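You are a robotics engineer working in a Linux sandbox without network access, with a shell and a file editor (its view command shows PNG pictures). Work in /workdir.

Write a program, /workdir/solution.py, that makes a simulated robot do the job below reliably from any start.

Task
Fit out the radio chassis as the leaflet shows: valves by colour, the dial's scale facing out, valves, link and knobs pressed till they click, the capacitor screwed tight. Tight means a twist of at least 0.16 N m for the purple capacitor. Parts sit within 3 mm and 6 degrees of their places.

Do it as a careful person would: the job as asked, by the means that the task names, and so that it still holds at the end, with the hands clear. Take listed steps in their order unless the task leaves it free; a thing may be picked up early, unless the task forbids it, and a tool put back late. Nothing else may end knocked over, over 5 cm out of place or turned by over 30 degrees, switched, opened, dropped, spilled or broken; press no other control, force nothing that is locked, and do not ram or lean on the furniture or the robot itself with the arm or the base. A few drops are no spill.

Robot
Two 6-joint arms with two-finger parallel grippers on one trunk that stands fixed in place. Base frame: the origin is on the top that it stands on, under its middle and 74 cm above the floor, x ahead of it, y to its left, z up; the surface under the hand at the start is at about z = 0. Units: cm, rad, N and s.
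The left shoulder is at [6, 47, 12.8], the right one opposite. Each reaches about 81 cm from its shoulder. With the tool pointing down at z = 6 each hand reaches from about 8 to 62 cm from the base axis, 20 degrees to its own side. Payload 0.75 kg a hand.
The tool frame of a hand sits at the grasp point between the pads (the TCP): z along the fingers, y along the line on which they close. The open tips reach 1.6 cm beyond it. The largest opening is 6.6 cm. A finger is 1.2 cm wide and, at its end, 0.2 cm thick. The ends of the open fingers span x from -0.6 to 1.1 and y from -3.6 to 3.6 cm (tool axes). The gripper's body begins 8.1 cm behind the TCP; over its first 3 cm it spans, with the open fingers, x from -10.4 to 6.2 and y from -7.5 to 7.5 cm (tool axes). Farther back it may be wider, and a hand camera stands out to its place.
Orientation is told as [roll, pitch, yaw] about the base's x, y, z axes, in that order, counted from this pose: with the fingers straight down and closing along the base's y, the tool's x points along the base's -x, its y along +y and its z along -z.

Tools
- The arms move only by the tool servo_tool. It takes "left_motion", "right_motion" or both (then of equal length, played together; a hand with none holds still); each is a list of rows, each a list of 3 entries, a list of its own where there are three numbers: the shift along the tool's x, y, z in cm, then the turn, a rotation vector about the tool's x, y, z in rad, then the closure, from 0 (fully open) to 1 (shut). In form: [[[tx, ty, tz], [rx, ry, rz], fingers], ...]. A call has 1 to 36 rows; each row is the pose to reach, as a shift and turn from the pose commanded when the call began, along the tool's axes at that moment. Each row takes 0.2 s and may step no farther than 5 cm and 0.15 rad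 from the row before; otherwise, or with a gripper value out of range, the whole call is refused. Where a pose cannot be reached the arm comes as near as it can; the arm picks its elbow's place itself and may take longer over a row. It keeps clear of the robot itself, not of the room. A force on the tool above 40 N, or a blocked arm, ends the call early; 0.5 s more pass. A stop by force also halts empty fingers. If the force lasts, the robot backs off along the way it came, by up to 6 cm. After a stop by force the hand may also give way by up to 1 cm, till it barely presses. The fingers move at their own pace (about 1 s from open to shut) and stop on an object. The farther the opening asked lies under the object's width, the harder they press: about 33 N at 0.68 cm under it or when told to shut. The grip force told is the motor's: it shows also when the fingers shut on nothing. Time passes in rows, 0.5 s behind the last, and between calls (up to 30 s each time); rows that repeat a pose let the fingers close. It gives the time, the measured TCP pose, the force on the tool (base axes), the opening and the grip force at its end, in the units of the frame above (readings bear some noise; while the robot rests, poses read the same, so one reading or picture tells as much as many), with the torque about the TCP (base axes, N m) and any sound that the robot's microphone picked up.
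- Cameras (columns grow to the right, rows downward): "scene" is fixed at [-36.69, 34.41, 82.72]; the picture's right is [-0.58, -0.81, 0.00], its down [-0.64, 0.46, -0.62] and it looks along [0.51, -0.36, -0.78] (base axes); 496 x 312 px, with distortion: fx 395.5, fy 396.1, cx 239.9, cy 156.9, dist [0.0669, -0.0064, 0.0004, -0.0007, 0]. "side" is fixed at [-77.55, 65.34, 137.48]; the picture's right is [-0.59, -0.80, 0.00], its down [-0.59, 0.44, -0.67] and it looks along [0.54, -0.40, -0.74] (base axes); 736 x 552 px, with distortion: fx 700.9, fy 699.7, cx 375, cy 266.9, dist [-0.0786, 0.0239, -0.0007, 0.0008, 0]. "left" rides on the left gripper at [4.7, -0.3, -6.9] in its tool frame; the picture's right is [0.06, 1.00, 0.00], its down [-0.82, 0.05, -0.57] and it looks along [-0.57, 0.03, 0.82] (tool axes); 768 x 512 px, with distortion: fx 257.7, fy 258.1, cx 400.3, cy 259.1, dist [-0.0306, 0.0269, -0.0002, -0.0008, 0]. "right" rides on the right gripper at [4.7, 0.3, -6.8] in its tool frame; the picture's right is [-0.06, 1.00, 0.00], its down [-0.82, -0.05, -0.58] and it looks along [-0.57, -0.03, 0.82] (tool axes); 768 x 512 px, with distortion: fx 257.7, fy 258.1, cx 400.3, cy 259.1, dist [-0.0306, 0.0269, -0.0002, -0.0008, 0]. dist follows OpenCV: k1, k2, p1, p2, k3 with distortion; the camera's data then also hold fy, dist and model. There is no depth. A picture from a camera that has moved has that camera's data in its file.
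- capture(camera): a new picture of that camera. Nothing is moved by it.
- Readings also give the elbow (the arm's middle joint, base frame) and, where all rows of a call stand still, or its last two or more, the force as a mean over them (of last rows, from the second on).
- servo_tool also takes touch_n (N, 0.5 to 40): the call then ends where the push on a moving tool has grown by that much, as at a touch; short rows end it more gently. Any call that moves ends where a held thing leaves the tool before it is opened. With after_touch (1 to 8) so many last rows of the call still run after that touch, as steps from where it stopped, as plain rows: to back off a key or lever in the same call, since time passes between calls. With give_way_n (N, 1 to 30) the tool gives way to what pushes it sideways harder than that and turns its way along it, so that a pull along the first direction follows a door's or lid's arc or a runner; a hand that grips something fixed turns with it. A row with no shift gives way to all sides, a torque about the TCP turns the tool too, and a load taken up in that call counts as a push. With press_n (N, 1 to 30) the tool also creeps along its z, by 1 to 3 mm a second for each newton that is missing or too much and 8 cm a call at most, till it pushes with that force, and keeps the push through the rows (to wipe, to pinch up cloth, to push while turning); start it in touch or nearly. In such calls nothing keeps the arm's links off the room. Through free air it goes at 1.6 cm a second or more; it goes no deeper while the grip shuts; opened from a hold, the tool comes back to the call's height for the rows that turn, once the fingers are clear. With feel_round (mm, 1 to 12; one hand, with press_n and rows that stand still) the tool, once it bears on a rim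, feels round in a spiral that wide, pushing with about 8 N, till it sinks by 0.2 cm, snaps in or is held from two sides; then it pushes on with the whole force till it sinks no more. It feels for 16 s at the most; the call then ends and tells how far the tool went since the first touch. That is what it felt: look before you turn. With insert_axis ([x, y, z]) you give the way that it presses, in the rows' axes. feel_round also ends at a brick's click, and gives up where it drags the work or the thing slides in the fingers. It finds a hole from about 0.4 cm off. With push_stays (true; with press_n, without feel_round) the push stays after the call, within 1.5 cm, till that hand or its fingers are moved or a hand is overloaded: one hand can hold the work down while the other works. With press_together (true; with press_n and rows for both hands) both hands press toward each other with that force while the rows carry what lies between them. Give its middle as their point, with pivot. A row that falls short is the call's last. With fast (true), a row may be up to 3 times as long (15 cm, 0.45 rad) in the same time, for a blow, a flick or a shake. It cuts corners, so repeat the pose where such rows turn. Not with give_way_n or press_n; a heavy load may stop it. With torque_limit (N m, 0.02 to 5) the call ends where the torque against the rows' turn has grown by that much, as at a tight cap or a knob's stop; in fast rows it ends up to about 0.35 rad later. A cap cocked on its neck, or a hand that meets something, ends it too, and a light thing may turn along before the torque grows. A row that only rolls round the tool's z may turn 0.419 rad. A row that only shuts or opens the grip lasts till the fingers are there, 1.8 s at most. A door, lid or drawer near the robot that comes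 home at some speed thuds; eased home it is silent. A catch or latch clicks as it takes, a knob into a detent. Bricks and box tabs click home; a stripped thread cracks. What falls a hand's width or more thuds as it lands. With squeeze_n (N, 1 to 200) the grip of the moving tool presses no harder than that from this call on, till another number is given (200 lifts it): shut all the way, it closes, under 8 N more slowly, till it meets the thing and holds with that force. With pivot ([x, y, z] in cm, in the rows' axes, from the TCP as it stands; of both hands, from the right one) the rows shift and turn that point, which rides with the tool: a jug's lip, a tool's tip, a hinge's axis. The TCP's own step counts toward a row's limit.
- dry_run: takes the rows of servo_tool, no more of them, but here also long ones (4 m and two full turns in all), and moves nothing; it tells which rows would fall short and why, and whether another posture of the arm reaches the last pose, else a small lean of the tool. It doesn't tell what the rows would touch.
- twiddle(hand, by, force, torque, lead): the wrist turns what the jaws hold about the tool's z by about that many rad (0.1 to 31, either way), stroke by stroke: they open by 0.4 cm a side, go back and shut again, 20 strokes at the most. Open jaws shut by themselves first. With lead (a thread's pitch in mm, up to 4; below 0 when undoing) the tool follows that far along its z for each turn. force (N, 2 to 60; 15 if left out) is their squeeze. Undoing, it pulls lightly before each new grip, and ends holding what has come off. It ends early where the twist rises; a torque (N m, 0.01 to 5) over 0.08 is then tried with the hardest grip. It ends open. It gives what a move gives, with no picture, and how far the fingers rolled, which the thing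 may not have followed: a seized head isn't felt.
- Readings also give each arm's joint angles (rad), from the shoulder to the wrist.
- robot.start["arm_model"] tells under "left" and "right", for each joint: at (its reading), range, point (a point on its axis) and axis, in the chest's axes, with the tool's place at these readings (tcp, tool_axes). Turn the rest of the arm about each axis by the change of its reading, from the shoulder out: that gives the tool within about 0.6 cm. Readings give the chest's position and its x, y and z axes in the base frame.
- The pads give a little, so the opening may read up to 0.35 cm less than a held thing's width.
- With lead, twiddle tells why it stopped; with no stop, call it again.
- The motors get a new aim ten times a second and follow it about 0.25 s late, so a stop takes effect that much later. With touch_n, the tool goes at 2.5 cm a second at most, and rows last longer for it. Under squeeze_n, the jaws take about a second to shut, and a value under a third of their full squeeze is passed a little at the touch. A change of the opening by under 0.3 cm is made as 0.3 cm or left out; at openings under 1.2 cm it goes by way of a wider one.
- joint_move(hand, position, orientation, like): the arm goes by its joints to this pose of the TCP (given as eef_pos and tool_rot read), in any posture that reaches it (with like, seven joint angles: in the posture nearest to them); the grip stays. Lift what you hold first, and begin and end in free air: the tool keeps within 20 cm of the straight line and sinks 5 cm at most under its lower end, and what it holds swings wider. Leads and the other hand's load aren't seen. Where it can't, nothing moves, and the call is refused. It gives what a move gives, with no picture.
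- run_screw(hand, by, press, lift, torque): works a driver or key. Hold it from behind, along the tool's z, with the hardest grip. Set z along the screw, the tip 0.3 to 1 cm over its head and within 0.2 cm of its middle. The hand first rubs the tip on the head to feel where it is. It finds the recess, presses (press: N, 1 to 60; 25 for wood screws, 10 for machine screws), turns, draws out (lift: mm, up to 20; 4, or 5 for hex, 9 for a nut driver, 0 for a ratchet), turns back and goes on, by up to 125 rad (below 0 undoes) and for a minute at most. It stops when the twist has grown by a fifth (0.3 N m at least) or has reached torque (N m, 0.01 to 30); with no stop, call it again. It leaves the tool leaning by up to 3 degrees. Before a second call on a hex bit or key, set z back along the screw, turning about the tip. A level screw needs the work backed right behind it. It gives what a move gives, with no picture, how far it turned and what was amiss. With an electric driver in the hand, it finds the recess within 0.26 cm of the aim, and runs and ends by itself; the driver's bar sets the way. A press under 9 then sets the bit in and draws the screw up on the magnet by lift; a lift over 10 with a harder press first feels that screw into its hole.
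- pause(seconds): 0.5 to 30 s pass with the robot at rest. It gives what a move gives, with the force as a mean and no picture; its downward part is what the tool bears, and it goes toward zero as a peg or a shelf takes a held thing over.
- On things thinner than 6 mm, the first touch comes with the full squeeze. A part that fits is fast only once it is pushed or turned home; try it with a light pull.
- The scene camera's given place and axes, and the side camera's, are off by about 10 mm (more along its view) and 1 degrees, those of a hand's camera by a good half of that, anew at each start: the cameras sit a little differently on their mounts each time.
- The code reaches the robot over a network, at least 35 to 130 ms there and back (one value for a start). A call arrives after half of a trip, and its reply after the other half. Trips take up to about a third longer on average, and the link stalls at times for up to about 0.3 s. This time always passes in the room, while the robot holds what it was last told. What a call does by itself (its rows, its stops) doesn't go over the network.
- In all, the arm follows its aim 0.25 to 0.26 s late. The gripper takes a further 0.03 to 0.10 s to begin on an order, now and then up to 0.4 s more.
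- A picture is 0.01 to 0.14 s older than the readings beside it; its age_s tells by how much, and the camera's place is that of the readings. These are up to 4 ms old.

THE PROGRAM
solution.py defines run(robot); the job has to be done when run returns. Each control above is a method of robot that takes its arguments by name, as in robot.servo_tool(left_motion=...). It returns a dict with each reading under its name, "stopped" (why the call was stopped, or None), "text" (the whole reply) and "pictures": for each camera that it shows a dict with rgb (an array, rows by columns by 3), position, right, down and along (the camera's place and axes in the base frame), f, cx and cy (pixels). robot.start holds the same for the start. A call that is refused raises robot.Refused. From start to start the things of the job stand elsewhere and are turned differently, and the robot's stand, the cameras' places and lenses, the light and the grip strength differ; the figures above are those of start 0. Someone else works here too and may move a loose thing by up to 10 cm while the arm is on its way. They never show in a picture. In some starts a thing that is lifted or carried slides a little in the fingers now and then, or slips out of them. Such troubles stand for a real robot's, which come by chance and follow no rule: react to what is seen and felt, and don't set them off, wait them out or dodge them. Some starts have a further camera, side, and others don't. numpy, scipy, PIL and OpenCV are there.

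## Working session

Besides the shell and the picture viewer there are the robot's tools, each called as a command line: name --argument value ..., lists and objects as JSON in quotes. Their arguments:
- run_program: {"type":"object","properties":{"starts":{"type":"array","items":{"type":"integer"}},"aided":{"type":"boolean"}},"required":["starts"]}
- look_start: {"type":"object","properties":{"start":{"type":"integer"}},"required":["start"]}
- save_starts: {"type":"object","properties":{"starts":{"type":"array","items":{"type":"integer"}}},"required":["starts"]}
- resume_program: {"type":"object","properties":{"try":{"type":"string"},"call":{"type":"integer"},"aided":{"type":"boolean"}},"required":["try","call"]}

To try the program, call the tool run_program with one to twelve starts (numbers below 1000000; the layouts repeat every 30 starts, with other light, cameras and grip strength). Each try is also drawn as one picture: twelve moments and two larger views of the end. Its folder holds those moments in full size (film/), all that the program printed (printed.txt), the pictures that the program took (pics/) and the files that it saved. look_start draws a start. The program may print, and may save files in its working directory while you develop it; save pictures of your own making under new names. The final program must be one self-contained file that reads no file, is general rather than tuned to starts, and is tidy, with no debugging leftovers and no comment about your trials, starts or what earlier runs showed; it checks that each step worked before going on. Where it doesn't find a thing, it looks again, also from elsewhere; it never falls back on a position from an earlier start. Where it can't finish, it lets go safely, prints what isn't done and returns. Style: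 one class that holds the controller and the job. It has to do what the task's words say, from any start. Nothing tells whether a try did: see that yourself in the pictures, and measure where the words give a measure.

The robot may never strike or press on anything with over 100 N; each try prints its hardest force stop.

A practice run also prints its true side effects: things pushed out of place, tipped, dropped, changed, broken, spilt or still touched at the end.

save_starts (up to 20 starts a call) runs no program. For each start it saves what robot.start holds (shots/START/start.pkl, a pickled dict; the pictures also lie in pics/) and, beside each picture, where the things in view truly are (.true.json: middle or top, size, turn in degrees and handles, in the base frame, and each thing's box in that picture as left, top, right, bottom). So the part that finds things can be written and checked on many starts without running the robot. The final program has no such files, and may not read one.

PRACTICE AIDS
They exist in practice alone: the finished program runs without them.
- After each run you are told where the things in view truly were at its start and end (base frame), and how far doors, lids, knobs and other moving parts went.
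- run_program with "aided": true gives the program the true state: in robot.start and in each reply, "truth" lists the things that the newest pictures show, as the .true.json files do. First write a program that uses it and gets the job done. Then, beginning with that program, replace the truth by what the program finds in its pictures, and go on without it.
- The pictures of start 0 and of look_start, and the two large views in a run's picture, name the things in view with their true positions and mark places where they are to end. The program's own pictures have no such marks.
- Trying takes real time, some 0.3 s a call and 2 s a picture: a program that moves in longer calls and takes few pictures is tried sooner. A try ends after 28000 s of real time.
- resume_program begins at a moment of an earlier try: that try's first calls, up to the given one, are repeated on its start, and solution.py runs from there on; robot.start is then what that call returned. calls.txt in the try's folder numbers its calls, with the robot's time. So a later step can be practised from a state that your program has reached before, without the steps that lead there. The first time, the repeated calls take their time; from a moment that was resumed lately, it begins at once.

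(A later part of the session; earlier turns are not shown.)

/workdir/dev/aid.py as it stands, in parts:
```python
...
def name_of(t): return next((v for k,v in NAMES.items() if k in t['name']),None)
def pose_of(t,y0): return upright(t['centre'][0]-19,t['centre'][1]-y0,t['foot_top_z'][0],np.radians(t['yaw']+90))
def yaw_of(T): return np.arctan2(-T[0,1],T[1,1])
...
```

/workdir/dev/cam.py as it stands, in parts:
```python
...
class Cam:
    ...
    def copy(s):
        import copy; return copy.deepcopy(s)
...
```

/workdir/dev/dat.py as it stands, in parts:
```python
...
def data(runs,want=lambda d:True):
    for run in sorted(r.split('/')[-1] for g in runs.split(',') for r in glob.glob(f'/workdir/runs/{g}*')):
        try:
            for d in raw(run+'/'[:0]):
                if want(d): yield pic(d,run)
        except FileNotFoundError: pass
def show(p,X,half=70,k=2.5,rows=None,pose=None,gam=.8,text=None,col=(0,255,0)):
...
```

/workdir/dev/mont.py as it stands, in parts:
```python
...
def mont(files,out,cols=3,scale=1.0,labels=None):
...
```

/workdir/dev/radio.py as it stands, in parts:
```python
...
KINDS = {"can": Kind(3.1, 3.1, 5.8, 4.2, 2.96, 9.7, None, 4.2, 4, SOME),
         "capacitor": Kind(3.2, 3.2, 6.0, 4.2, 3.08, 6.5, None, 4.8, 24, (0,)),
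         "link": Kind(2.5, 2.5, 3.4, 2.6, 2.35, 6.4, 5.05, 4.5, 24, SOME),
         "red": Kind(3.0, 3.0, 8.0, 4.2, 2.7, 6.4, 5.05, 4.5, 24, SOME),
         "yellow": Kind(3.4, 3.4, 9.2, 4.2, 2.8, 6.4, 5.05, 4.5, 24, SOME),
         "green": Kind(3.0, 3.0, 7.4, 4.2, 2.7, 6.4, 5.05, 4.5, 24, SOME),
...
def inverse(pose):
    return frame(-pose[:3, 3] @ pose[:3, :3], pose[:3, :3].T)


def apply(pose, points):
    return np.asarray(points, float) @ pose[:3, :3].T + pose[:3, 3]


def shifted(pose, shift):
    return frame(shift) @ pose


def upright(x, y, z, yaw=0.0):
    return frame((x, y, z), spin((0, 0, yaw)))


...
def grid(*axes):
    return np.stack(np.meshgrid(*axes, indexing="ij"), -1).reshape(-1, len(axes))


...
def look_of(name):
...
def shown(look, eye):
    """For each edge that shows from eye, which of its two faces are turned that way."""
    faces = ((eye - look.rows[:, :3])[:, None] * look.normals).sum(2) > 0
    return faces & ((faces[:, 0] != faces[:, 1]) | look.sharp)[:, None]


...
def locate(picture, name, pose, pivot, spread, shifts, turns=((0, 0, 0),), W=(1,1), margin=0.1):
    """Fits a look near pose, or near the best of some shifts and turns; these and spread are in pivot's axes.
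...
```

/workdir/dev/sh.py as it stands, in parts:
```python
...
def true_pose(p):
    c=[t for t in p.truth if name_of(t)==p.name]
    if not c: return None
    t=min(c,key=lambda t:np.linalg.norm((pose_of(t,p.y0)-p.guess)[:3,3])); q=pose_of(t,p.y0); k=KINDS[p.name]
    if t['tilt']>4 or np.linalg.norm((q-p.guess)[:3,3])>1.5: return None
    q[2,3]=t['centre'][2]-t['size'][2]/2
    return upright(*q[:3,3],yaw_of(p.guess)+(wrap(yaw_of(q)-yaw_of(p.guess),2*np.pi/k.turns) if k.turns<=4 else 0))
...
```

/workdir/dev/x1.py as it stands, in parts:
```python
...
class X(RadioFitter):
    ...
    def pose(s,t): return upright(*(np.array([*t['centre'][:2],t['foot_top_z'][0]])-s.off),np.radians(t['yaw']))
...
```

```bash
cd /workdir/dev; cat aid.py dat.py ed.py build.py se.py lo.py lo2.py mont.py; cat ../solution.py; sed -n 1,40p sh.py; ls ../runs; df -h /workdir | tail -1
```

```text
"""development harness: logs everything; the truth can stand in for perception"""
import sys,time,traceback; sys.path.insert(0,'/workdir/dev')
from radio import *; import radio; from rec import say; import pickle
NAMES={'coil can':'can','capacitor':'capacitor','link':'link','shield':'shield','dial plate':'dial','knob':'knob',**{c+' radio':c for c in VALVES}}
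def name_of(t): return next((v for k,v in NAMES.items() if k in t['name']),None)
def pose_of(t,y0): return upright(t['centre'][0]-19,t['centre'][1]-y0,t['foot_top_z'][0],np.radians(t['yaw']+90))
def yaw_of(T): return np.arctan2(-T[0,1],T[1,1])
def wrap(a,p): return (a+p/2)%p-p/2
class Log(RadioFitter):
    def __init__(s,robot):
        s.n=0; s.truth=robot.start.get('truth',[]); s.shot=None; s.t=0; super().__init__(robot)
    @property
    def y0(s): return round(-s.base[1,3]/5)*5
    def call(s,name,**k):
        rep=super().call(name,**k); s.n+=1; s.t=rep.get('time',s.t)
        if name=='capture': s.truth=rep.get('truth',[]); s.shot=rep['pictures'][k['camera']]
        elif name!='dry_run':
            if rep.get('stopped'): say('   STOP',s.n,rep['stopped'][:150])
            if rep.get('heard'): say('   HEARD',s.n,rep['heard'])
        return rep
    def snap(s,arm):
        p=super().snap(arm); p.truth=s.truth; p.n=s.n; p.shot=s.shot; return p
    def keep(s,p,tag,**k):
        d=dict(tag=tag,n=p.n,shot={**p.shot,'rgb':cv2.imencode('.png',p.shot['rgb'][...,::-1])[1]},pose=p.pose,cam=s.camera(p.arm),gap=p.gap,hand=p.arm.hand,truth=p.truth,y0=s.y0,base=s.base,
               parts=[(q.name,q.pose,q.fitted) for q in s.parts],local=p.arm.local,held=p.arm.held if p.arm.part else None,holding=p.arm.part and p.arm.part.name,fixtures=[tuple(f) for f in s.fixtures],**k)
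        with open('data.pkl','ab') as f: pickle.dump(d,f)
    def true(s,name,at,truth=None):
        c=[t for t in (s.truth if truth is None else truth) if name_of(t)==name]
        return min(c,key=lambda t:np.linalg.norm((pose_of(t,s.y0)-at)[:3,3])) if c else None
    def survey(s,arm,*a,**k):
        P=super().survey(arm,*a,**k)
        for p in P: s.keep(p,'survey')
        return P
    def choose(s,name,seat):
        t=time.process_time(); p=super().choose(name,seat)
        say(f"PLAN {name} {'' if p.final else 'relay '}{p.arm.hand} lean {np.arcsin(-p.grasp[2,0]):.2f} yaw {np.degrees(yaw_of(p.pick@p.grasp)):.0f}/{np.degrees(yaw_of(p.seat@p.grasp)):.0f} cost {p.cost:.1f} from",p.pick[:3,3],f'call {s.n} t {s.t:.0f} cpu {time.process_time()-t:.1f}/{time.process_time():.0f}'); return p
    def refer(s,p):
        g=p.pose; ok=super().refer(p); T=s.where(p.arm)
        say('   refer',ok and f'{p.fit.hits} {p.fit.share:.2f}','shift',(p.pose@inverse(g)@T-T)[:3,3],'rot',six(p.pose@inverse(g))[3:]*57); return ok
    def seat(s,arm,foot,spring):
        ok=super().seat(arm,foot,spring); say('   seat',ok,(s.where(arm)@arm.held-foot)[:3,3],'force',s.state[arm.hand+'_contact_force']); return ok
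    def press(s,arm,foot,force):
        r=super().press(arm,foot,force); say('      press',force,(s.where(arm)@arm.held-foot)[:3,3],s.state[arm.hand+'_contact_force']); return r
    def screw(s,arm):
        s.twists=[]; super().screw(arm); say('   twists',s.twists[-22:])
    def command(s,arm,aims,**o):
        r=super().command(arm,aims,**o)
        if hasattr(s,'twists'): s.twists.append(r[arm.hand+'_moment'][2])
        return r
    def sink(s,arm,foot,h):
        ok=super().sink(arm,foot,h); say('      sink',ok,'to',round(h,2),'off',(s.where(arm)@arm.held-foot)[:2,3],'z',round(s.foot_height(arm),2)); return ok
    def slot_in(s,arm,foot):
        ok=super().slot_in(arm,foot); p=s.snap(arm); t=s.true('dial',foot); s.keep(p,'slot',name='dial',guess=s.where(arm)@arm.held)
        say('      slot',ok,(s.where(arm)@arm.held-foot)[:3,3],t and (t['centre'],t['foot_top_z'],t['tilt'])); return ok
    def fit(s,name,place):
        for a in s.arms.values(): a.picture.shot=None
        if s.skip: s.skip-=1; return
        A={h:{k:v for k,v in vars(a).items() if k not in('picture','sightings')} for h,a in s.arms.items()}
        with open('state.pkl','ab') as f: pickle.dump((s.n,s.step,dict(arms=A,base=s.base,parts=s.parts,fixtures=[tuple(x) for x in s.fixtures])),f)
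        say('STEP',s.step,name,'call',s.n); s.step+=1
        if s.step<=s.last: super().fit(name,place)
    skip=step=0; last=99; resume=None
    def get_ready(s):
        if not s.resume: return super().get_ready()
        with open(f'/workdir/runs/{s.resume[0]}/state.pkl','rb') as f:
            while True:
                n,step,d=pickle.load(f)
                if n>=s.resume[1]: break
        s.n=n; s.skip=s.step=step; s.base=d['base']; s.parts=d['parts']; s.fixtures=[Solid(*x) for x in d['fixtures']]
        for h,a in d['arms'].items(): s.arms[h]=SimpleNamespace(**a,sightings=[]); s.snap(s.arms[h])
    def new_arm(s,hand): return None if s.resume else super().new_arm(hand)
    def let_go(s,plan):
        say('TROUBLE',s.n,repr(sys.exc_info()[1]),'gap',s.gap(plan.arm)); super().let_go(plan)
    def work(s):
        try: super().work()
        except Exception: say(traceback.format_exc()); raise
        say('END t',s.t,'calls',s.n,'cpu',time.process_time(),'fitted',sum(p.fitted for p in s.parts))
class Aided(Log):
    def take_stock(s,pictures):
        T=[t for p in pictures[::-1] for t in p.truth]; names={name_of(t) for t in T}
        s.parts=[p for p in s.parts if p.fitted or p.name not in names]
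        for t in T:
            if name_of(t) and all(np.linalg.norm((p.pose-pose_of(t,s.y0))[:2,3])>1.5 or p.name!=name_of(t) for p in s.parts):
                s.parts.append(SimpleNamespace(name=name_of(t),pose=pose_of(t,s.y0),fitted=False))
                if t['tilt']>10: say('LYING',t); s.parts.pop()
        if not s.fixtures:
            p=next(p.pose for p in s.parts if p.name=='dial'); s.fixtures.append(Solid(shifted(p,-p[2,3]*UP),(4.4,14.4,2)))
            t=next((t for t in T if 'leaflet' in t['name']),None)
            if not t:
                import os,t1; t=next((t for t in t1.truth(int(os.getcwd().split('start')[-1])) if 'leaflet' in t['name']),None)
            if t: s.fixtures.append(Solid(pose_of(t,s.y0)@frame((-9.65,0,0),spin((0,0.471,0)))@frame((0.5,0,0)),(1,42,30)))
            else: say('no leaflet'); s.fixtures.append(Solid(upright(24,0,0)@frame((-9.65,0,0),spin((0,0.471,0)))@frame((0.5,0,0)),(1,46,30)))
    def like(s,t,pose):
        q=pose_of(t,s.y0); k=KINDS[name_of(t)]
        return upright(*q[:3,3],yaw_of(pose)+(wrap(yaw_of(q)-yaw_of(pose),2*np.pi/k.turns) if k.turns<=4 else 0))
    def sight_part(s,arm,part,pose,low=False):
        p=s.snap(arm); t=s.true(part.name,pose); s.keep(p,'low' if low else 'close',name=part.name,guess=pose)
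        if t is None or np.linalg.norm((pose_of(t,s.y0)-pose)[:3,3])>1: say('   MOVED',part.name,low,pose[:3,3],t and pose_of(t,s.y0)[:3,3]); raise Lost('moved')
        return s.like(t,pose)
    def sight_held(s,p):
        arm=p.arm; T=s.where(arm); now=T@arm.held; t=s.true(arm.part.name,now); over=hasattr(p,'fit')
        s.keep(p,'over' if over else 'held',name=arm.part.name,guess=now)
        if t is None: say('   held: not in view'); return
        q=pose_of(t,s.y0); say('   held','over' if over else 'lifted','true-est in tool',(q-now)[:3,3]@T[:3,:3],'tilt',t['tilt'],'gap',s.gap(arm),'true',q[:3,3])
        if over: arm.held=inverse(T)@shifted(now,(q-now)[:3,3])
    def is_home(s,arm,part):
        p=s.snap(arm); s.refer(p); t=s.true(part.name,part.pose); s.keep(p,'home',name=part.name,guess=part.pose)
        if t is None: say('   home: not in view'); return True
        d=(pose_of(t,s.y0)-part.pose)[:3,3]; say('   HOME',part.name,d,'yaw',t['yaw'],'tilt',t['tilt']); part.pose=s.like(t,part.pose)
        return abs(d).max()<0.35 and t['tilt']<6
    def look_around(s,name,plan,count):
        say('LOOK',name,count,repr(sys.exc_info()[1])); a=s.arms['right' if name in('can','capacitor','dial','knob') else 'left']
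        s.take_stock(([plan.arm.picture] if plan else [])+s.survey(a))
import sys,glob,pickle; sys.path.insert(0,'/workdir/dev')
from radio import *; import radio; from aid import name_of,pose_of,yaw_of,wrap; from mont import mont
np.set_printoptions(suppress=True,precision=2,linewidth=200)
def raw(run):
    with open(f'/workdir/runs/{run}/data.pkl','rb') as f:
        while True:
            try: yield pickle.load(f)
            except EOFError: return
class F(RadioFitter):
    def __init__(s): pass
    def camera(s,arm): return arm.cam
def pic(d,run=''):
    p=develop({**d['shot'],'rgb':cv2.imdecode(d['shot']['rgb'],1)[...,::-1]}); vars(p).update({k:v for k,v in d.items() if k!='shot'})
    p.run=run; p.whole=p.clear; p.arm=SimpleNamespace(cam=d['cam'],hand=d['hand'],sightings=[]); p.clear=F().finger_mask(p,p.gap); p.angles=None; return p
def data(runs,want=lambda d:True):
    for run in sorted(r.split('/')[-1] for g in runs.split(',') for r in glob.glob(f'/workdir/runs/{g}*')):
        try:
            for d in raw(run+'/'[:0]):
                if want(d): yield pic(d,run)
        except FileNotFoundError: pass
def show(p,X,half=70,k=2.5,rows=None,pose=None,gam=.8,text=None,col=(0,255,0)):
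    u=pixels(p,apply(inverse(p.pose),X)); M=np.array([[-k,0,k*(half+u[0])],[0,-k,k*(half+u[1])]])
    o=cv2.warpAffine(p.rgb,M,(int(2*half*k),)*2,flags=cv2.INTER_CUBIC); o=np.ascontiguousarray((255*(np.clip(o,0,255)/255)**gam).astype(np.uint8)[...,::-1])
    if rows is not None:
        for q in pixels(p,apply(inverse(p.pose)@(np.eye(4) if pose is None else pose),rows[:,:3])):
            x,y=(M@[*q,1]).round().astype(int)
            if 0<=x<o.shape[1]-1 and 0<=y<o.shape[0]-1: o[y:y+(1+(k>1.6)),x:x+(1+(k>1.6))]=col
    if text: cv2.putText(o,text,(3,13),0,0.45,(0,255,255),1)
    return o
import subprocess
def sub(f,a,b,n=1):
    import glob; f=glob.glob(f'/workdir/dev/src/{f}*')[0]
    s=open(f).read(); assert s.count(a)>=1,(f,a); assert n==0 or s.count(a)==n,(s.count(a),a); open(f,'w').write(s.replace(a,b))
def cut(f,a,b,new=''):
    import glob; f=glob.glob(f'/workdir/dev/src/{f}*')[0]
    s=open(f).read(); i=s.index(a); j=s.index(b,i+1) if b else len(s); open(f,'w').write(s[:i]+new+s[j:])
import atexit; atexit.register(lambda:subprocess.run(['python','/workdir/dev/build.py']))
import glob
open('/workdir/dev/radio.py','w').write(''.join(open(f).read() for f in sorted(glob.glob('/workdir/dev/src/*.py'))))
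from dat import *
import time,t1
KEY={'can':('metal',5.8),'capacitor':('purple',3.5),'knob':('cream',2),'shield':('hollow',6),'link':('black',2.5),'dial':('strip',6.1),**{v:(v,2.8) for v in VALVES}}
res={}
for run in sorted(glob.glob('/workdir/runs/01[45]*')):
    run=run.split('/')[-1]; P=[pic(d) for d in raw(run) if d['tag']=='survey' and d['n']<45]; y0=P[0].y0; T=[t for p in P for t in p.truth]
    for name in sys.argv[1].split(','):
        k=KINDS[name]; foot={'dial':.6}.get(name,.9 if name in SOCKETS else 0); n={'can':6,'dial':96}.get(name,1)
        R=[upright(0,0,foot,2*np.pi*i/n/min(k.turns,4)) for i in range(n)]
        t0=time.time(); s=''
        for sc,q in list(search(P,name,R,KEY[name],.33,((-23,26),(-56-y0,56-y0))))[:5]:
            t=min((t for t in T if name_of(t)),key=lambda t:np.linalg.norm((pose_of(t,y0)-q)[:2,3])); d=np.linalg.norm((pose_of(t,y0)-q)[:2,3])
            s+=f' {sc:.2f}'+(f'*{d:.1f}' if d<1.5 and name_of(t)==name else f'({name_of(t)[:3]})' if d<4 else f'({q[0,3]+19:.0f},{q[1,3]+y0:.0f})')
        res.setdefault(name,[]).append(f'{run[9:].ljust(2)} {name[:4]}{s} {time.time()-t0:.0f}s')
for v in res.values(): print('\n'.join(v))
from sh import true_pose
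from dat import *
import collections,time
rng=np.random.default_rng(0); R=collections.defaultdict(list); bad=[]
kinds=sys.argv[1].split(',') if len(sys.argv)>1 else KINDS
for p in data(sys.argv[2] if len(sys.argv)>2 else '014,015',lambda d:d.get('name') in kinds and d['tag']!='slot'):
    T=true_pose(p); name=p.name; k=KINDS[name]
    if T is None: continue
    tl=p.pose@inverse(p.cam); ax=upright(0,0,0,yaw_of(tl))[:3,:3]; t0=time.time(); rz=.05 if k.turns<=4 else 1e-4
    if p.tag in('close','low','home'):
        g=shifted(T,(*rng.normal(0,.3 if p.tag=='close' else .07,2),0)); w=1.2 if p.tag=='close' else .45
        q,sc=locate(p,name,g,g,[.3,.3,.15,.003,.003,rz],grid(*[np.arange(-w,w+.01,.15)]*2,[0]))
    else:
        sl=rng.choice([0,0,1.2])*rng.random(); g=shifted(T,ax@(rng.normal(0,.07),0,sl+rng.normal(0,.07))); pv=frame(apply(g,k.hold*UP),ax)
        q,sc=locate(p,name,g,pv,[.15,.07,.15,.008,.02,.01 if k.turns<=4 else 1e-4],grid(np.arange(-.45,.46,.15),[0],np.arange(-2.1,.31,.15)),[(0,0,0),(0,.1,0),(0,-.1,0)])
    e=np.r_[(q-T)[:3,3]@ax,np.degrees(six(q@inverse(T))[3:]@ax)[1:],sc,time.time()-t0]; R[name,p.tag].append(e)
    if abs(e[:3]).max()>(.3 if p.tag in('over','home') else .6) or sc<.2: bad.append((p.run,p.n,name,p.tag,e[:6].round(2).tolist()))
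for k in kinds:
  for tag in('close','low','held','over','home'):
    v=np.array(R[k,tag]); print(k[:5].ljust(5),tag.ljust(5),len(v),'med',np.median(v[:,:5],0),'sd',v[:,:5].std(0),'score',np.percentile(v[:,5],[0,10,50]))
print(len(bad)); 
for b in bad[:40]: print(*b)
pickle.dump(bad,open('bad.pkl','wb'))
from sh import true_pose
from dat import *
import collections,time
rng=np.random.default_rng(0); R=collections.defaultdict(list); bad=[]
kinds=sys.argv[1].split(',') if len(sys.argv)>1 and sys.argv[1]!='all' else KINDS
WS=[(0,1),(1,2)] if len(sys.argv)<3 else eval(sys.argv[2])
for p in data('014,015',lambda d:d.get('name') in kinds and d['tag'] in('held','over')):
    T=true_pose(p); name=p.name; k=KINDS[name]
    if T is None: continue
    tl=p.pose@inverse(p.cam); ax=upright(0,0,0,yaw_of(tl))[:3,:3]
    def go(g,W):
        pv=frame(apply(g,k.hold*UP),ax); locate(p,name,g,pv,[.1,.07,.1,.008,.015,.01 if k.turns<=4 else 1e-4],grid(np.arange(-.16,.17,.08),[0],np.arange(-2,.21,.06)),W=W,margin=0); return locate.found
    T=go(T,(0,1))[0][1]
    for W in WS:
      for sl in (0,.5+rng.random()):
        f=go(shifted(T,ax@(rng.normal(0,.06),0,sl+rng.normal(0,.06))),W); e=[abs((x[1]-T)[:3,3]).max() for x in f]
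        R[name,W,sl>0].append((f[0][2],f[1][2],*e))
for k in kinds:
  for W in WS:
    a=np.array(R[k,W,False]); b=np.array(R[k,W,True]); d=b[:,1]-b[:,0]
    print(k[:5].ljust(5),W,len(a),'still: score',np.percentile(a[:,0],[0,10,50]),'err',np.percentile(a[:,2],[50,90,100]),'false adv',np.sort((a[:,1]-a[:,0])[a[:,3]>.25])[-3:],'| slid: ok',(b[:,3]<.25).mean().round(2),'adv',np.percentile(d[b[:,3]<.25],[0,10,50]))
import sys,cv2,numpy as np
def mont(files,out,cols=3,scale=1.0,labels=None):
    ims=[cv2.imread(f) if isinstance(f,str) else f for f in files]
    h=max(i.shape[0] for i in ims); w=max(i.shape[1] for i in ims)
    rows=(len(ims)+cols-1)//cols
    M=np.zeros((rows*h,cols*w,3),np.uint8)
    for k,i in enumerate(ims):
        r,c=divmod(k,cols); M[r*h:r*h+i.shape[0],c*w:c*w+i.shape[1]]=i
        if labels: cv2.putText(M,str(labels[k]),(c*w+4,r*h+18),0,0.6,(0,255,255),2)
    if scale!=1: M=cv2.resize(M,None,fx=scale,fy=scale,interpolation=cv2.INTER_AREA if scale<1 else cv2.INTER_CUBIC)
    cv2.imwrite(out,M)
if __name__=='__main__':
    mont(sys.argv[4:],sys.argv[1],int(sys.argv[2]),float(sys.argv[3]),labels=[f.split('/')[-1][:-4] if 'shots' not in f else f.split('/')[1] for f in sys.argv[4:]])
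import sys; sys.path.insert(0,'/workdir/dev')
from aid import *
def run(robot): Aided(robot).work()
from dat import *
ROUND = circle((0, 0, 0), 1.005, 24)[:, :2]
SQUARE = np.array([[1, 1], [-1, 1], [-1, -1], [1, -1]])
MATS=['metal','brass','purple','black','cream','copper','dark','anode','mica','getter','scale','back','strip','pine','paper',*VALVES]
Shape=namedtuple('Shape','rows normals paints ids')
def body(plan, profile, pose=np.eye(4), pitch=0.4):
    corners = apply(pose, [np.c_[radius * plan, np.full(len(plan), z)] for radius, z, _ in profile])
    ahead = np.roll(corners, -1, 1)
    normals = np.cross(ahead[:-1] - corners[1:], ahead[1:] - corners[:-1])
    normals /= np.linalg.norm(normals, axis=2, keepdims=True)
    found = []
    for i, k in np.ndindex(normals.shape[:2]):
        for end, faces in ((ahead[i, k], [(i, k), (i - 1, k)]), (corners[i + 1, k], [(i, k - 1), (i, k)])):
            length = np.linalg.norm(end - corners[i, k])
            if length > 0.05 and faces[1][0] >= 0:
                found += [(row, [normals[face] for face in faces], [MATS.index(profile[j][2]) for j, _ in faces],i*2+(faces[0][0]==faces[1][0]))
                          for row in line(corners[i, k], end, max(1, int(length / pitch)))]
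    return Shape(*map(np.array,zip(*found)))
def join(*S): return Shape(*[np.concatenate([s[k]+(20*j if k==3 else 0) for j,s in enumerate(S)]) for k in range(4)])
def visible(S,eye):
    facing=((eye-S.rows[:,:3])[:,None]*S.normals).sum(2)>0
    keep=(facing[:,0]!=facing[:,1])|(facing[:,0]&((S.paints[:,0]!=S.paints[:,1])|((S.normals[:,0]*S.normals[:,1]).sum(1)<0.5)))
    return keep,facing
G={'can':dict(w=1.55,h=5.7,r=.38,d=5.8),'capacitor':dict(r0=1.55,z0=0,r1=1.58,z1=1.3,r2=1.58,z2=5.3,r3=1.58,z3=5.7,r4=1.35,z4=6.),
 'link':dict(r0=1.2,z0=1.15,r1=1.2,z1=3.2,r2=1.,z2=3.4),'shield':dict(r0=1.8,z0=0,r1=1.88,z1=6.5,r2=1.6,z2=6.6),'knob':dict(r0=1.4,z0=0,r1=1.4,z1=1.85,r2=.7,z2=2.),
 'dial':dict(t=.18,l=6.,h=5.5,ls=5.7)}
for v in VALVES: G[v]=dict(r0=1.47,z0=1.15,r1=1.47,z1=3.05,rm=1.,zm=3.7,ra=.72,zt=KINDS[v].height-2.4,rt=1.0)
def make(name,g):
    g=SimpleNamespace(**g)
    if name=='can': return join(body(SQUARE,[(0,0,'dark'),(g.w,0,'metal'),(g.w,g.h,'metal'),(0,g.h,'')]),body(ROUND[::2],[(1,g.d,'metal'),(g.r,g.d,'brass'),(0,g.d,'')]))
    if name=='capacitor': return body(ROUND,[(0,0,'metal'),(g.r0,g.z0,'metal'),(g.r1,g.z1,'purple'),(g.r2,g.z2,'metal'),(g.r3,g.z3,'metal'),(g.r4,g.z4,'metal'),(0,g.z4,'')])
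    if name=='link': return body(ROUND,[(0,g.z0,'black'),(g.r0,g.z0,'black'),(g.r1,g.z1,'black'),(g.r2,g.z2,'black'),(0,g.z2,'')])
    if name=='shield': return body(ROUND,[(0,0,'dark'),(g.r0,g.z0,'copper'),(g.r1,g.z1,'copper'),(g.r2,g.z2,'dark'),(0,g.z2,'')])
    if name=='knob': return body(ROUND,[(0,0,'cream'),(g.r0,g.z0,'cream'),(g.r1,g.z1,'cream'),(g.r2,g.z2,'brass'),(0,g.z2,'')])
    if name=='dial': return body(SQUARE*(g.h/2,g.l),[(0,-g.t,'scale'),(1,-g.t,'strip'),(1,g.t,'back'),(0,g.t,'')],frame((0,0,g.h/2),spin((0,np.pi/2,0))))
    return join(body(ROUND,[(0,g.z0,name),(g.r0,g.z0,name),(g.r1,g.z1,name),(0,g.z1,'')]),
      body(ROUND,[(0,g.zm,'mica'),(g.rm,g.zm,'mica'),(g.ra,g.zm,'anode'),(g.ra,g.zt,'')]),body(ROUND,[(0,g.zt,'mica'),(g.rt,g.zt,'mica'),(0,g.zt+.01,'')]))
def true_pose(p):
    c=[t for t in p.truth if name_of(t)==p.name]
    if not c: return None
003_start3
004_start0
005_start0
005_start1
005_start2
006_start0
006_start2
007_start0
007_start21
007_start23
007_start25
007_start3
007_start5
008_start0
009_start0
010_start0
011_start0
012_start1
013_start13
014_start2
014_start3
015_start10
015_start13
015_start16
015_start19
015_start23
015_start27
015_start3
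015_start4
015_start7
015_start8
/dev/vda        252G  4.1G   78G   6% /
```

View /workdir/start0/pics/000_side.png

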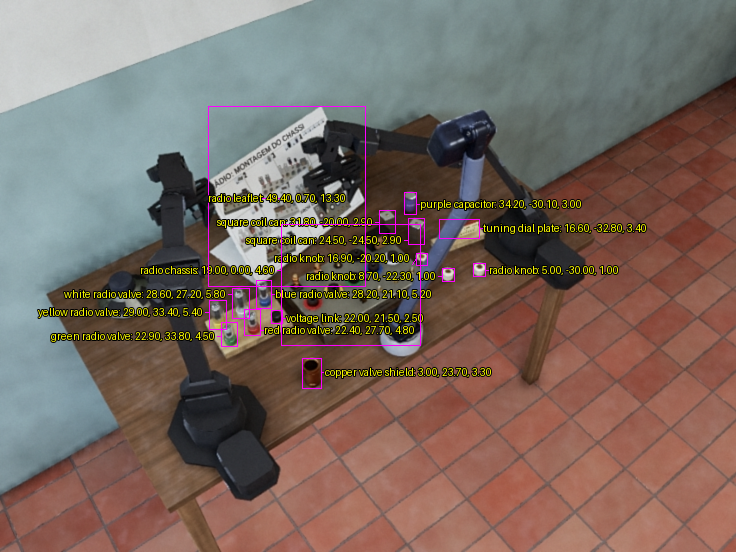

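```bash
cd /workdir/dev; sed -n 40,60p sh.py; cat rec.py; ls ../runs/015_start19 | head -20; python - <<'E'
from dat import *
ims=[]
for p in data('015_start4',lambda d:d['tag']=='survey'):
    ims.append(np.clip(p.rgb,0,255).astype(np.uint8)[::-1,::-1,::-1].copy())
mont(ims[:6],'/tmp/m.png',3,0.8)
E
```

```text
    if not c: return None
    t=min(c,key=lambda t:np.linalg.norm((pose_of(t,p.y0)-p.guess)[:3,3])); q=pose_of(t,p.y0); k=KINDS[p.name]
    if t['tilt']>4 or np.linalg.norm((q-p.guess)[:3,3])>1.5: return None
    q[2,3]=t['centre'][2]-t['size'][2]/2
    return upright(*q[:3,3],yaw_of(p.guess)+(wrap(yaw_of(q)-yaw_of(p.guess),2*np.pi/k.turns) if k.turns<=4 else 0))
if __name__=='__main__':
    kinds=sys.argv[2].split(','); D={}
    for p in data(sys.argv[1],lambda d:d.get('name') in kinds and d['tag'] in('over','home')): D[p.name,p.tag]=p
    o=[]
    for k in kinds:
        for tag in ('over','home'):
            p=D.get((k,tag)); S=make(k,G[k])
            if p is None: continue
            T=true_pose(p); keep,_=visible(S,(inverse(T)@p.pose)[:3,3]); h=(110 if tag=='over' else 70)*(1.3 if k in VALVES else 1)
            o.append(show(p,apply(T,(0,0,KINDS[k].height*.55)),half=h,k=220/h,rows=S.rows[keep],pose=T,text=f'{k} {tag}',gam=.6))
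    mont(o,'../v/a.png',4)
"""recording wrapper for development"""
import pickle, cv2, time, numpy as np
class Rec:
    def __init__(s,robot):
        s.r=robot; s.Refused=robot.Refused; s.start=robot.start; s.n=0; s.rec('start',{},robot.start)
    def rec(s,name,kw,rep):
        e={k:v for k,v in rep.items() if k!='pictures'}
        e['pictures']={c:{**p,'rgb':cv2.imencode('.png',p['rgb'][...,::-1])[1]} for c,p in (rep.get('pictures') or {}).items()}
        e['call']=name; e['kw']=kw; e['n']=s.n
        with open('log.pkl','ab') as f: pickle.dump(e,f)
    def note(s,**kw):
        with open('log.pkl','ab') as f: pickle.dump(dict(call='note',n=s.n,pictures={},**kw),f)
    def __getattr__(s,name):
        def f(**kw):
            rep=getattr(s.r,name)(**kw); s.n+=1; s.rec(name,kw,rep); return rep
        return f
def say(*a):
    np.set_printoptions(suppress=True,precision=2,linewidth=200)
    with open('say.txt','a') as f: print(*a,file=f)
calls.txt
data.pkl
film
film.png
pics
printed.txt
say.txt
solution.py
state.pkl
```

View /tmp/m.png

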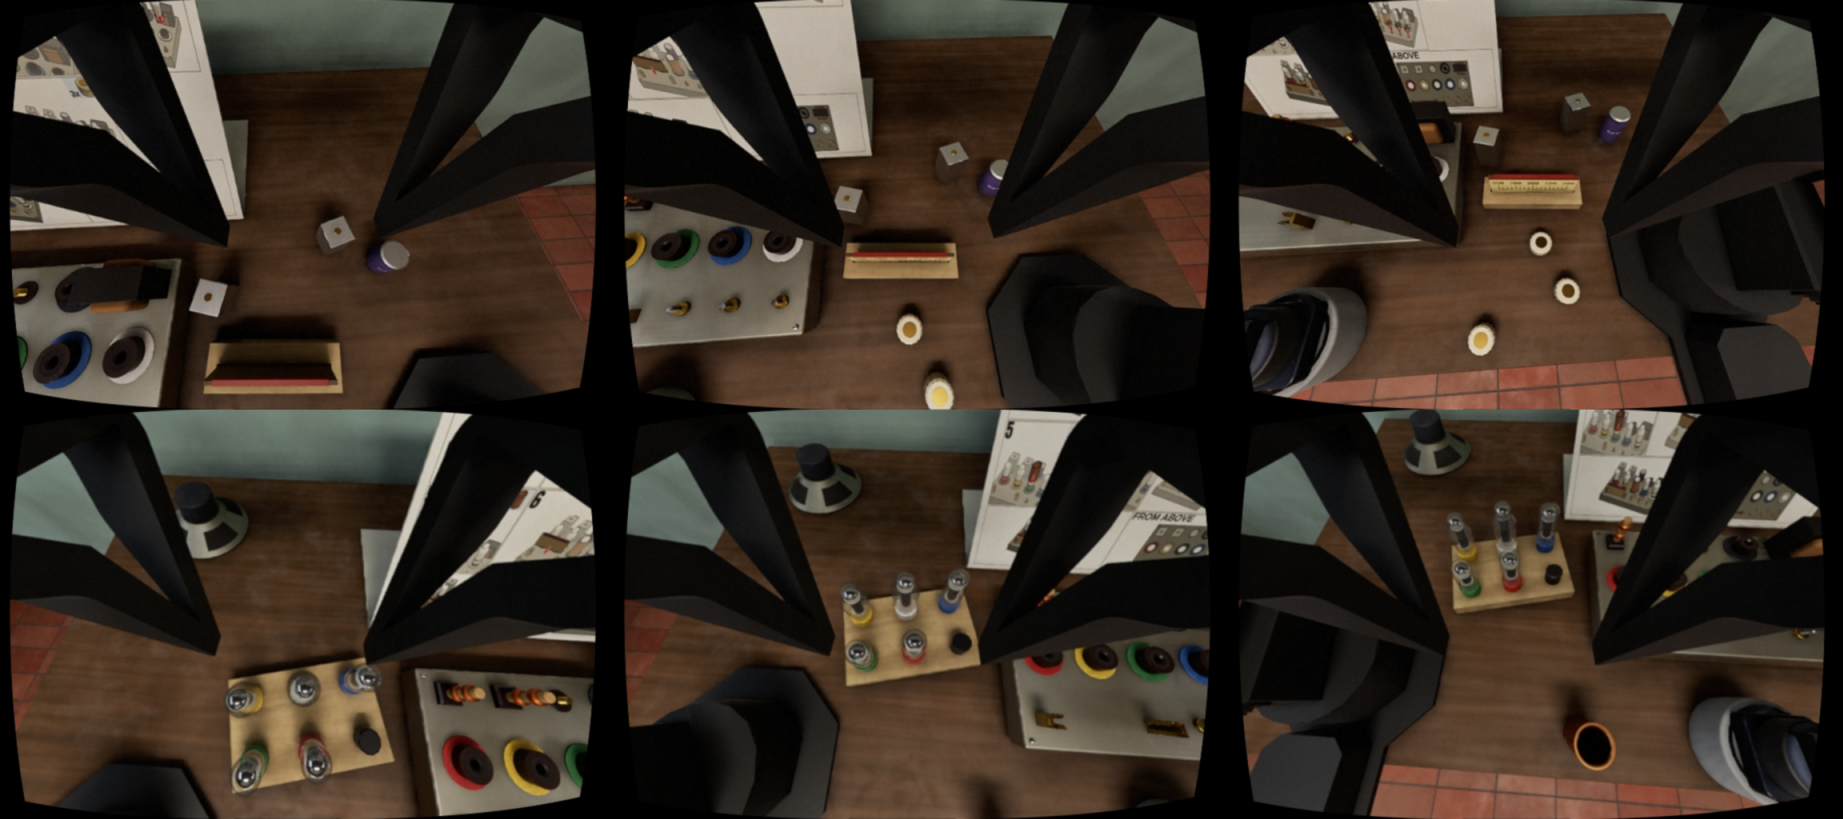

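```bash
cd /workdir/dev; cat > lo3.py <<'E'
from sh import true_pose
from dat import *
import collections,time
rng=np.random.default_rng(0); R=collections.defaultdict(list)
kinds=sys.argv[1].split(',') if len(sys.argv)>1 and sys.argv[1]!='all' else KINDS
WS=eval(sys.argv[2]); tags=sys.argv[3].split(',')
for p in data('014,015',lambda d:d.get('name') in kinds and d['tag'] in tags):
    T=true_pose(p); name=p.name; k=KINDS[name]
    if T is None: continue
    tl=p.pose@inverse(p.cam); ax=upright(0,0,0,yaw_of(tl))[:3,:3]; rz=.05 if k.turns<=4 else 1e-4
    w=1.2 if p.tag=='close' else .45
    for W in WS:
        g=shifted(T,(*rng.normal(0,.3 if p.tag=='close' else .1,2),0))
        q,sc=locate(p,name,g,g,[.3,.3,.15,.003,.003,rz],grid(*[np.arange(-w,w+.01,.1)]*2,[0]),W=W,margin=0)
        a=[]
        if p.tag=='close':
          for i in range(3):
            an=rng.random()*6.28; g=shifted(T,(3+3*rng.random())*np.array([np.cos(an),np.sin(an),0]))
            if any(np.linalg.norm((pose_of(t,p.y0)-g)[:2,3])<3 for t in p.truth if name_of(t)): continue
            a.append(locate(p,name,g,g,[.3,.3,.15,.003,.003,rz],grid(*[np.arange(-w,w+.01,.1)]*2,[0]),W=W,margin=0)[1])
        R[name,p.tag,W].append((sc,*(q-T)[:3,3]@ax,max(a,default=0)))
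for k in kinds:
 for tag in tags:
  for W in WS:
    a=np.array(R[k,tag,W]); print(k[:5].ljust(5),tag,W,len(a),'score',np.percentile(a[:,0],[0,10,50]),'med',np.median(a[:,1:4],0),'err',np.percentile(np.hypot(a[:,1],a[:,2]),[50,90,100]),'absent',np.percentile(a[:,4],[50,90,100]))
E
time python lo3.py all "[(1,0),(1,1),(0,1)]" close
```

```text
can   close (1, 0) 42 score [0.32 0.54 0.65] med [-0.08 -0.01  0.05] err [0.11 0.22 0.28] absent [0.13 0.22 0.24]
can   close (1, 1) 42 score [0.43 0.54 0.61] med [-0.05 -0.01  0.04] err [0.1  0.22 0.28] absent [0.09 0.16 0.2 ]
can   close (0, 1) 42 score [0.48 0.51 0.58] med [-0.06 -0.01  0.04] err [0.1  0.22 0.28] absent [0.15 0.22 0.25]
capac close (1, 0) 17 score [0.46 0.5  0.57] med [-0.06 -0.05  0.08] err [0.16 0.29 0.43] absent [0.06 0.1  0.22]
capac close (1, 1) 17 score [0.47 0.48 0.6 ] med [-0.05 -0.05  0.07] err [0.16 0.28 0.43] absent [0.08 0.16 0.26]
capac close (0, 1) 17 score [0.39 0.48 0.59] med [-0.06 -0.05  0.08] err [0.14 0.29 0.43] absent [0.14 0.27 0.31]
link  close (1, 0) 10 score [0.41 0.42 0.46] med [-0.05  0.06  0.06] err [0.15 0.24 0.25] absent [0.06 0.09 0.1 ]
link  close (1, 1) 10 score [0.44 0.46 0.48] med [-0.05  0.06  0.06] err [0.16 0.24 0.26] absent [0.08 0.11 0.12]
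link  close (0, 1) 10 score [0.45 0.47 0.51] med [-0.05  0.06  0.06] err [0.16 0.24 0.26] absent [0.17 0.19 0.21]
red   close (1, 0) 10 score [0.13 0.13 0.19] med [-0.08  0.05 -0.01] err [0.15 0.39 0.4 ] absent [0.04 0.08 0.1 ]
red   close (1, 1) 10 score [0.27 0.27 0.32] med [-0.08  0.05 -0.01] err [0.15 0.35 0.39] absent [0.09 0.14 0.17]
red   close (0, 1) 10 score [0.37 0.39 0.44] med [-0.06  0.07 -0.  ] err [0.15 0.28 0.39] absent [0.16 0.23 0.28]
yello close (1, 0) 10 score [0.12 0.17 0.23] med [-0.14  0.15  0.02] err [0.28 0.43 0.51] absent [0.06 0.09 0.09]
yello close (1, 1) 10 score [0.22 0.26 0.29] med [-0.15  0.17  0.02] err [0.28 0.41 0.49] absent [0.07 0.09 0.1 ]
yello close (0, 1) 10 score [0.32 0.32 0.36] med [-0.09  0.18  0.02] err [0.26 0.37 0.41] absent [0.13 0.19 0.22]
green close (1, 0) 10 score [0.3  0.31 0.36] med [-0.12  0.11  0.01] err [0.21 0.42 0.44] absent [0.07 0.11 0.14]
green close (1, 1) 10 score [0.35 0.35 0.4 ] med [-0.12  0.11  0.01] err [0.21 0.42 0.45] absent [0.09 0.12 0.14]
green close (0, 1) 10 score [0.37 0.37 0.45] med [-0.08  0.11  0.02] err [0.21 0.45 0.46] absent [0.18 0.27 0.31]
blue  close (1, 0) 10 score [0.24 0.25 0.31] med [-0.06  0.05 -0.02] err [0.16 0.27 0.29] absent [0.06 0.08 0.08]
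blue  close (1, 1) 10 score [0.36 0.37 0.4 ] med [-0.07  0.05 -0.02] err [0.16 0.27 0.29] absent [0.07 0.11 0.13]
blue  close (0, 1) 10 score [0.45 0.45 0.48] med [-0.07  0.05 -0.02] err [0.16 0.26 0.29] absent [0.15 0.22 0.31]
white close (1, 0) 10 score [0.   0.05 0.3 ] med [-0.12 -0.14 -0.  ] err [0.3  0.97 1.55] absent [0.13 0.31 0.31]
white close (1, 1) 10 score [0.   0.   0.26] med [-0.12  0.    0.  ] err [0.46 0.56 0.77] absent [0.11 0.13 0.2 ]
white close (0, 1) 10 score [0.   0.03 0.22] med [-0.03 -0.01  0.  ] err [0.32 0.65 0.66] absent [0.16 0.24 0.28]
shiel close (1, 0) 10 score [0.3  0.35 0.38] med [ 0.14 -0.05  0.03] err [0.17 0.34 0.37] absent [0.03 0.06 0.06]
shiel close (1, 1) 10 score [0.41 0.43 0.46] med [ 0.14 -0.05  0.04] err [0.17 0.34 0.36] absent [0.04 0.06 0.07]
shiel close (0, 1) 10 score [0.51 0.51 0.53] med [ 0.14 -0.05  0.04] err [0.17 0.34 0.36] absent [0.1  0.14 0.14]
dial  close (1, 0) 10 score [0.33 0.37 0.56] med [-0.73  0.01  0.05] err [0.77 1.06 1.19] absent [0.04 0.29 0.31]
dial  close (1, 1) 10 score [0.41 0.46 0.57] med [-0.69  0.01  0.05] err [0.69 1.26 1.4 ] absent [0.14 0.44 0.48]
dial  close (0, 1) 10 score [0.54 0.55 0.57] med [-0.58  0.01  0.04] err [0.58 0.87 1.33] absent [0.34 0.58 0.6 ]
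knob  close (1, 0) 32 score [0.5  0.51 0.75] med [0.11 0.01 0.08] err [0.14 0.31 0.45] absent [0.08 0.11 0.11]
knob  close (1, 1) 32 score [0.57 0.58 0.7 ] med [0.11 0.01 0.08] err [0.14 0.31 0.45] absent [0.06 0.08 0.11]
knob  close (0, 1) 32 score [0.61 0.63 0.65] med [0.11 0.01 0.08] err [0.14 0.31 0.45] absent [0.1  0.13 0.25]
real	0m45.918s
user	0m46.486s
sys	0m0.284s
```

```bash
cd /workdir/dev; cat > vw.py <<'E'
from sh import true_pose
from dat import *
name,tag=sys.argv[1].split(','),sys.argv[2].split(','); runs=sys.argv[3] if len(sys.argv)>3 else '015'; half=int(sys.argv[4]) if len(sys.argv)>4 else 130
o=[]
for p in data(runs,lambda d:d.get('name') in name and d['tag'] in tag):
    T=true_pose(p)
    if T is None: T=p.guess
    L=look_of(p.name); rows=L.rows[shown(L,(inverse(T)@p.pose)[:3,3]).any(1)]
    o.append(show(p,apply(T,(0,0,KINDS[p.name].height*.5)),half=half,k=190/half,rows=rows,pose=T,text=f'{p.run} {p.n} {p.tag}',gam=.6))
mont(o[:15],'/tmp/m.png',5)
E
python vw.py white close
```

```text
(no output)
```

View /tmp/m.png

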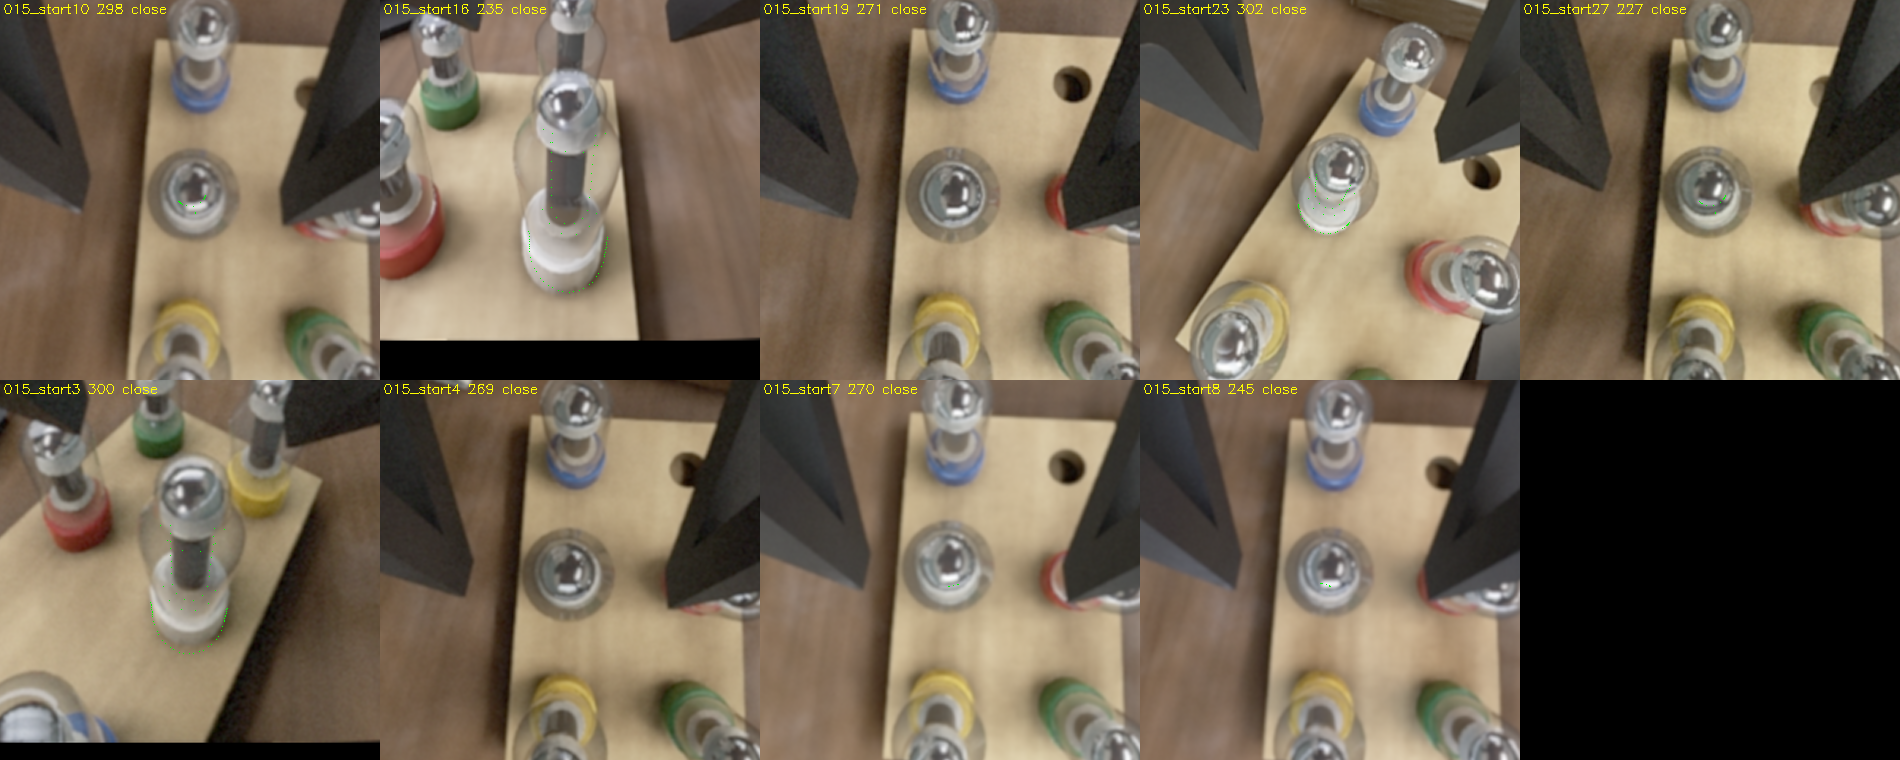

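```bash
cd /workdir/dev; python vw.py white,yellow,red low,held,over 015_start[34] 170
```

```text
(no output)
```

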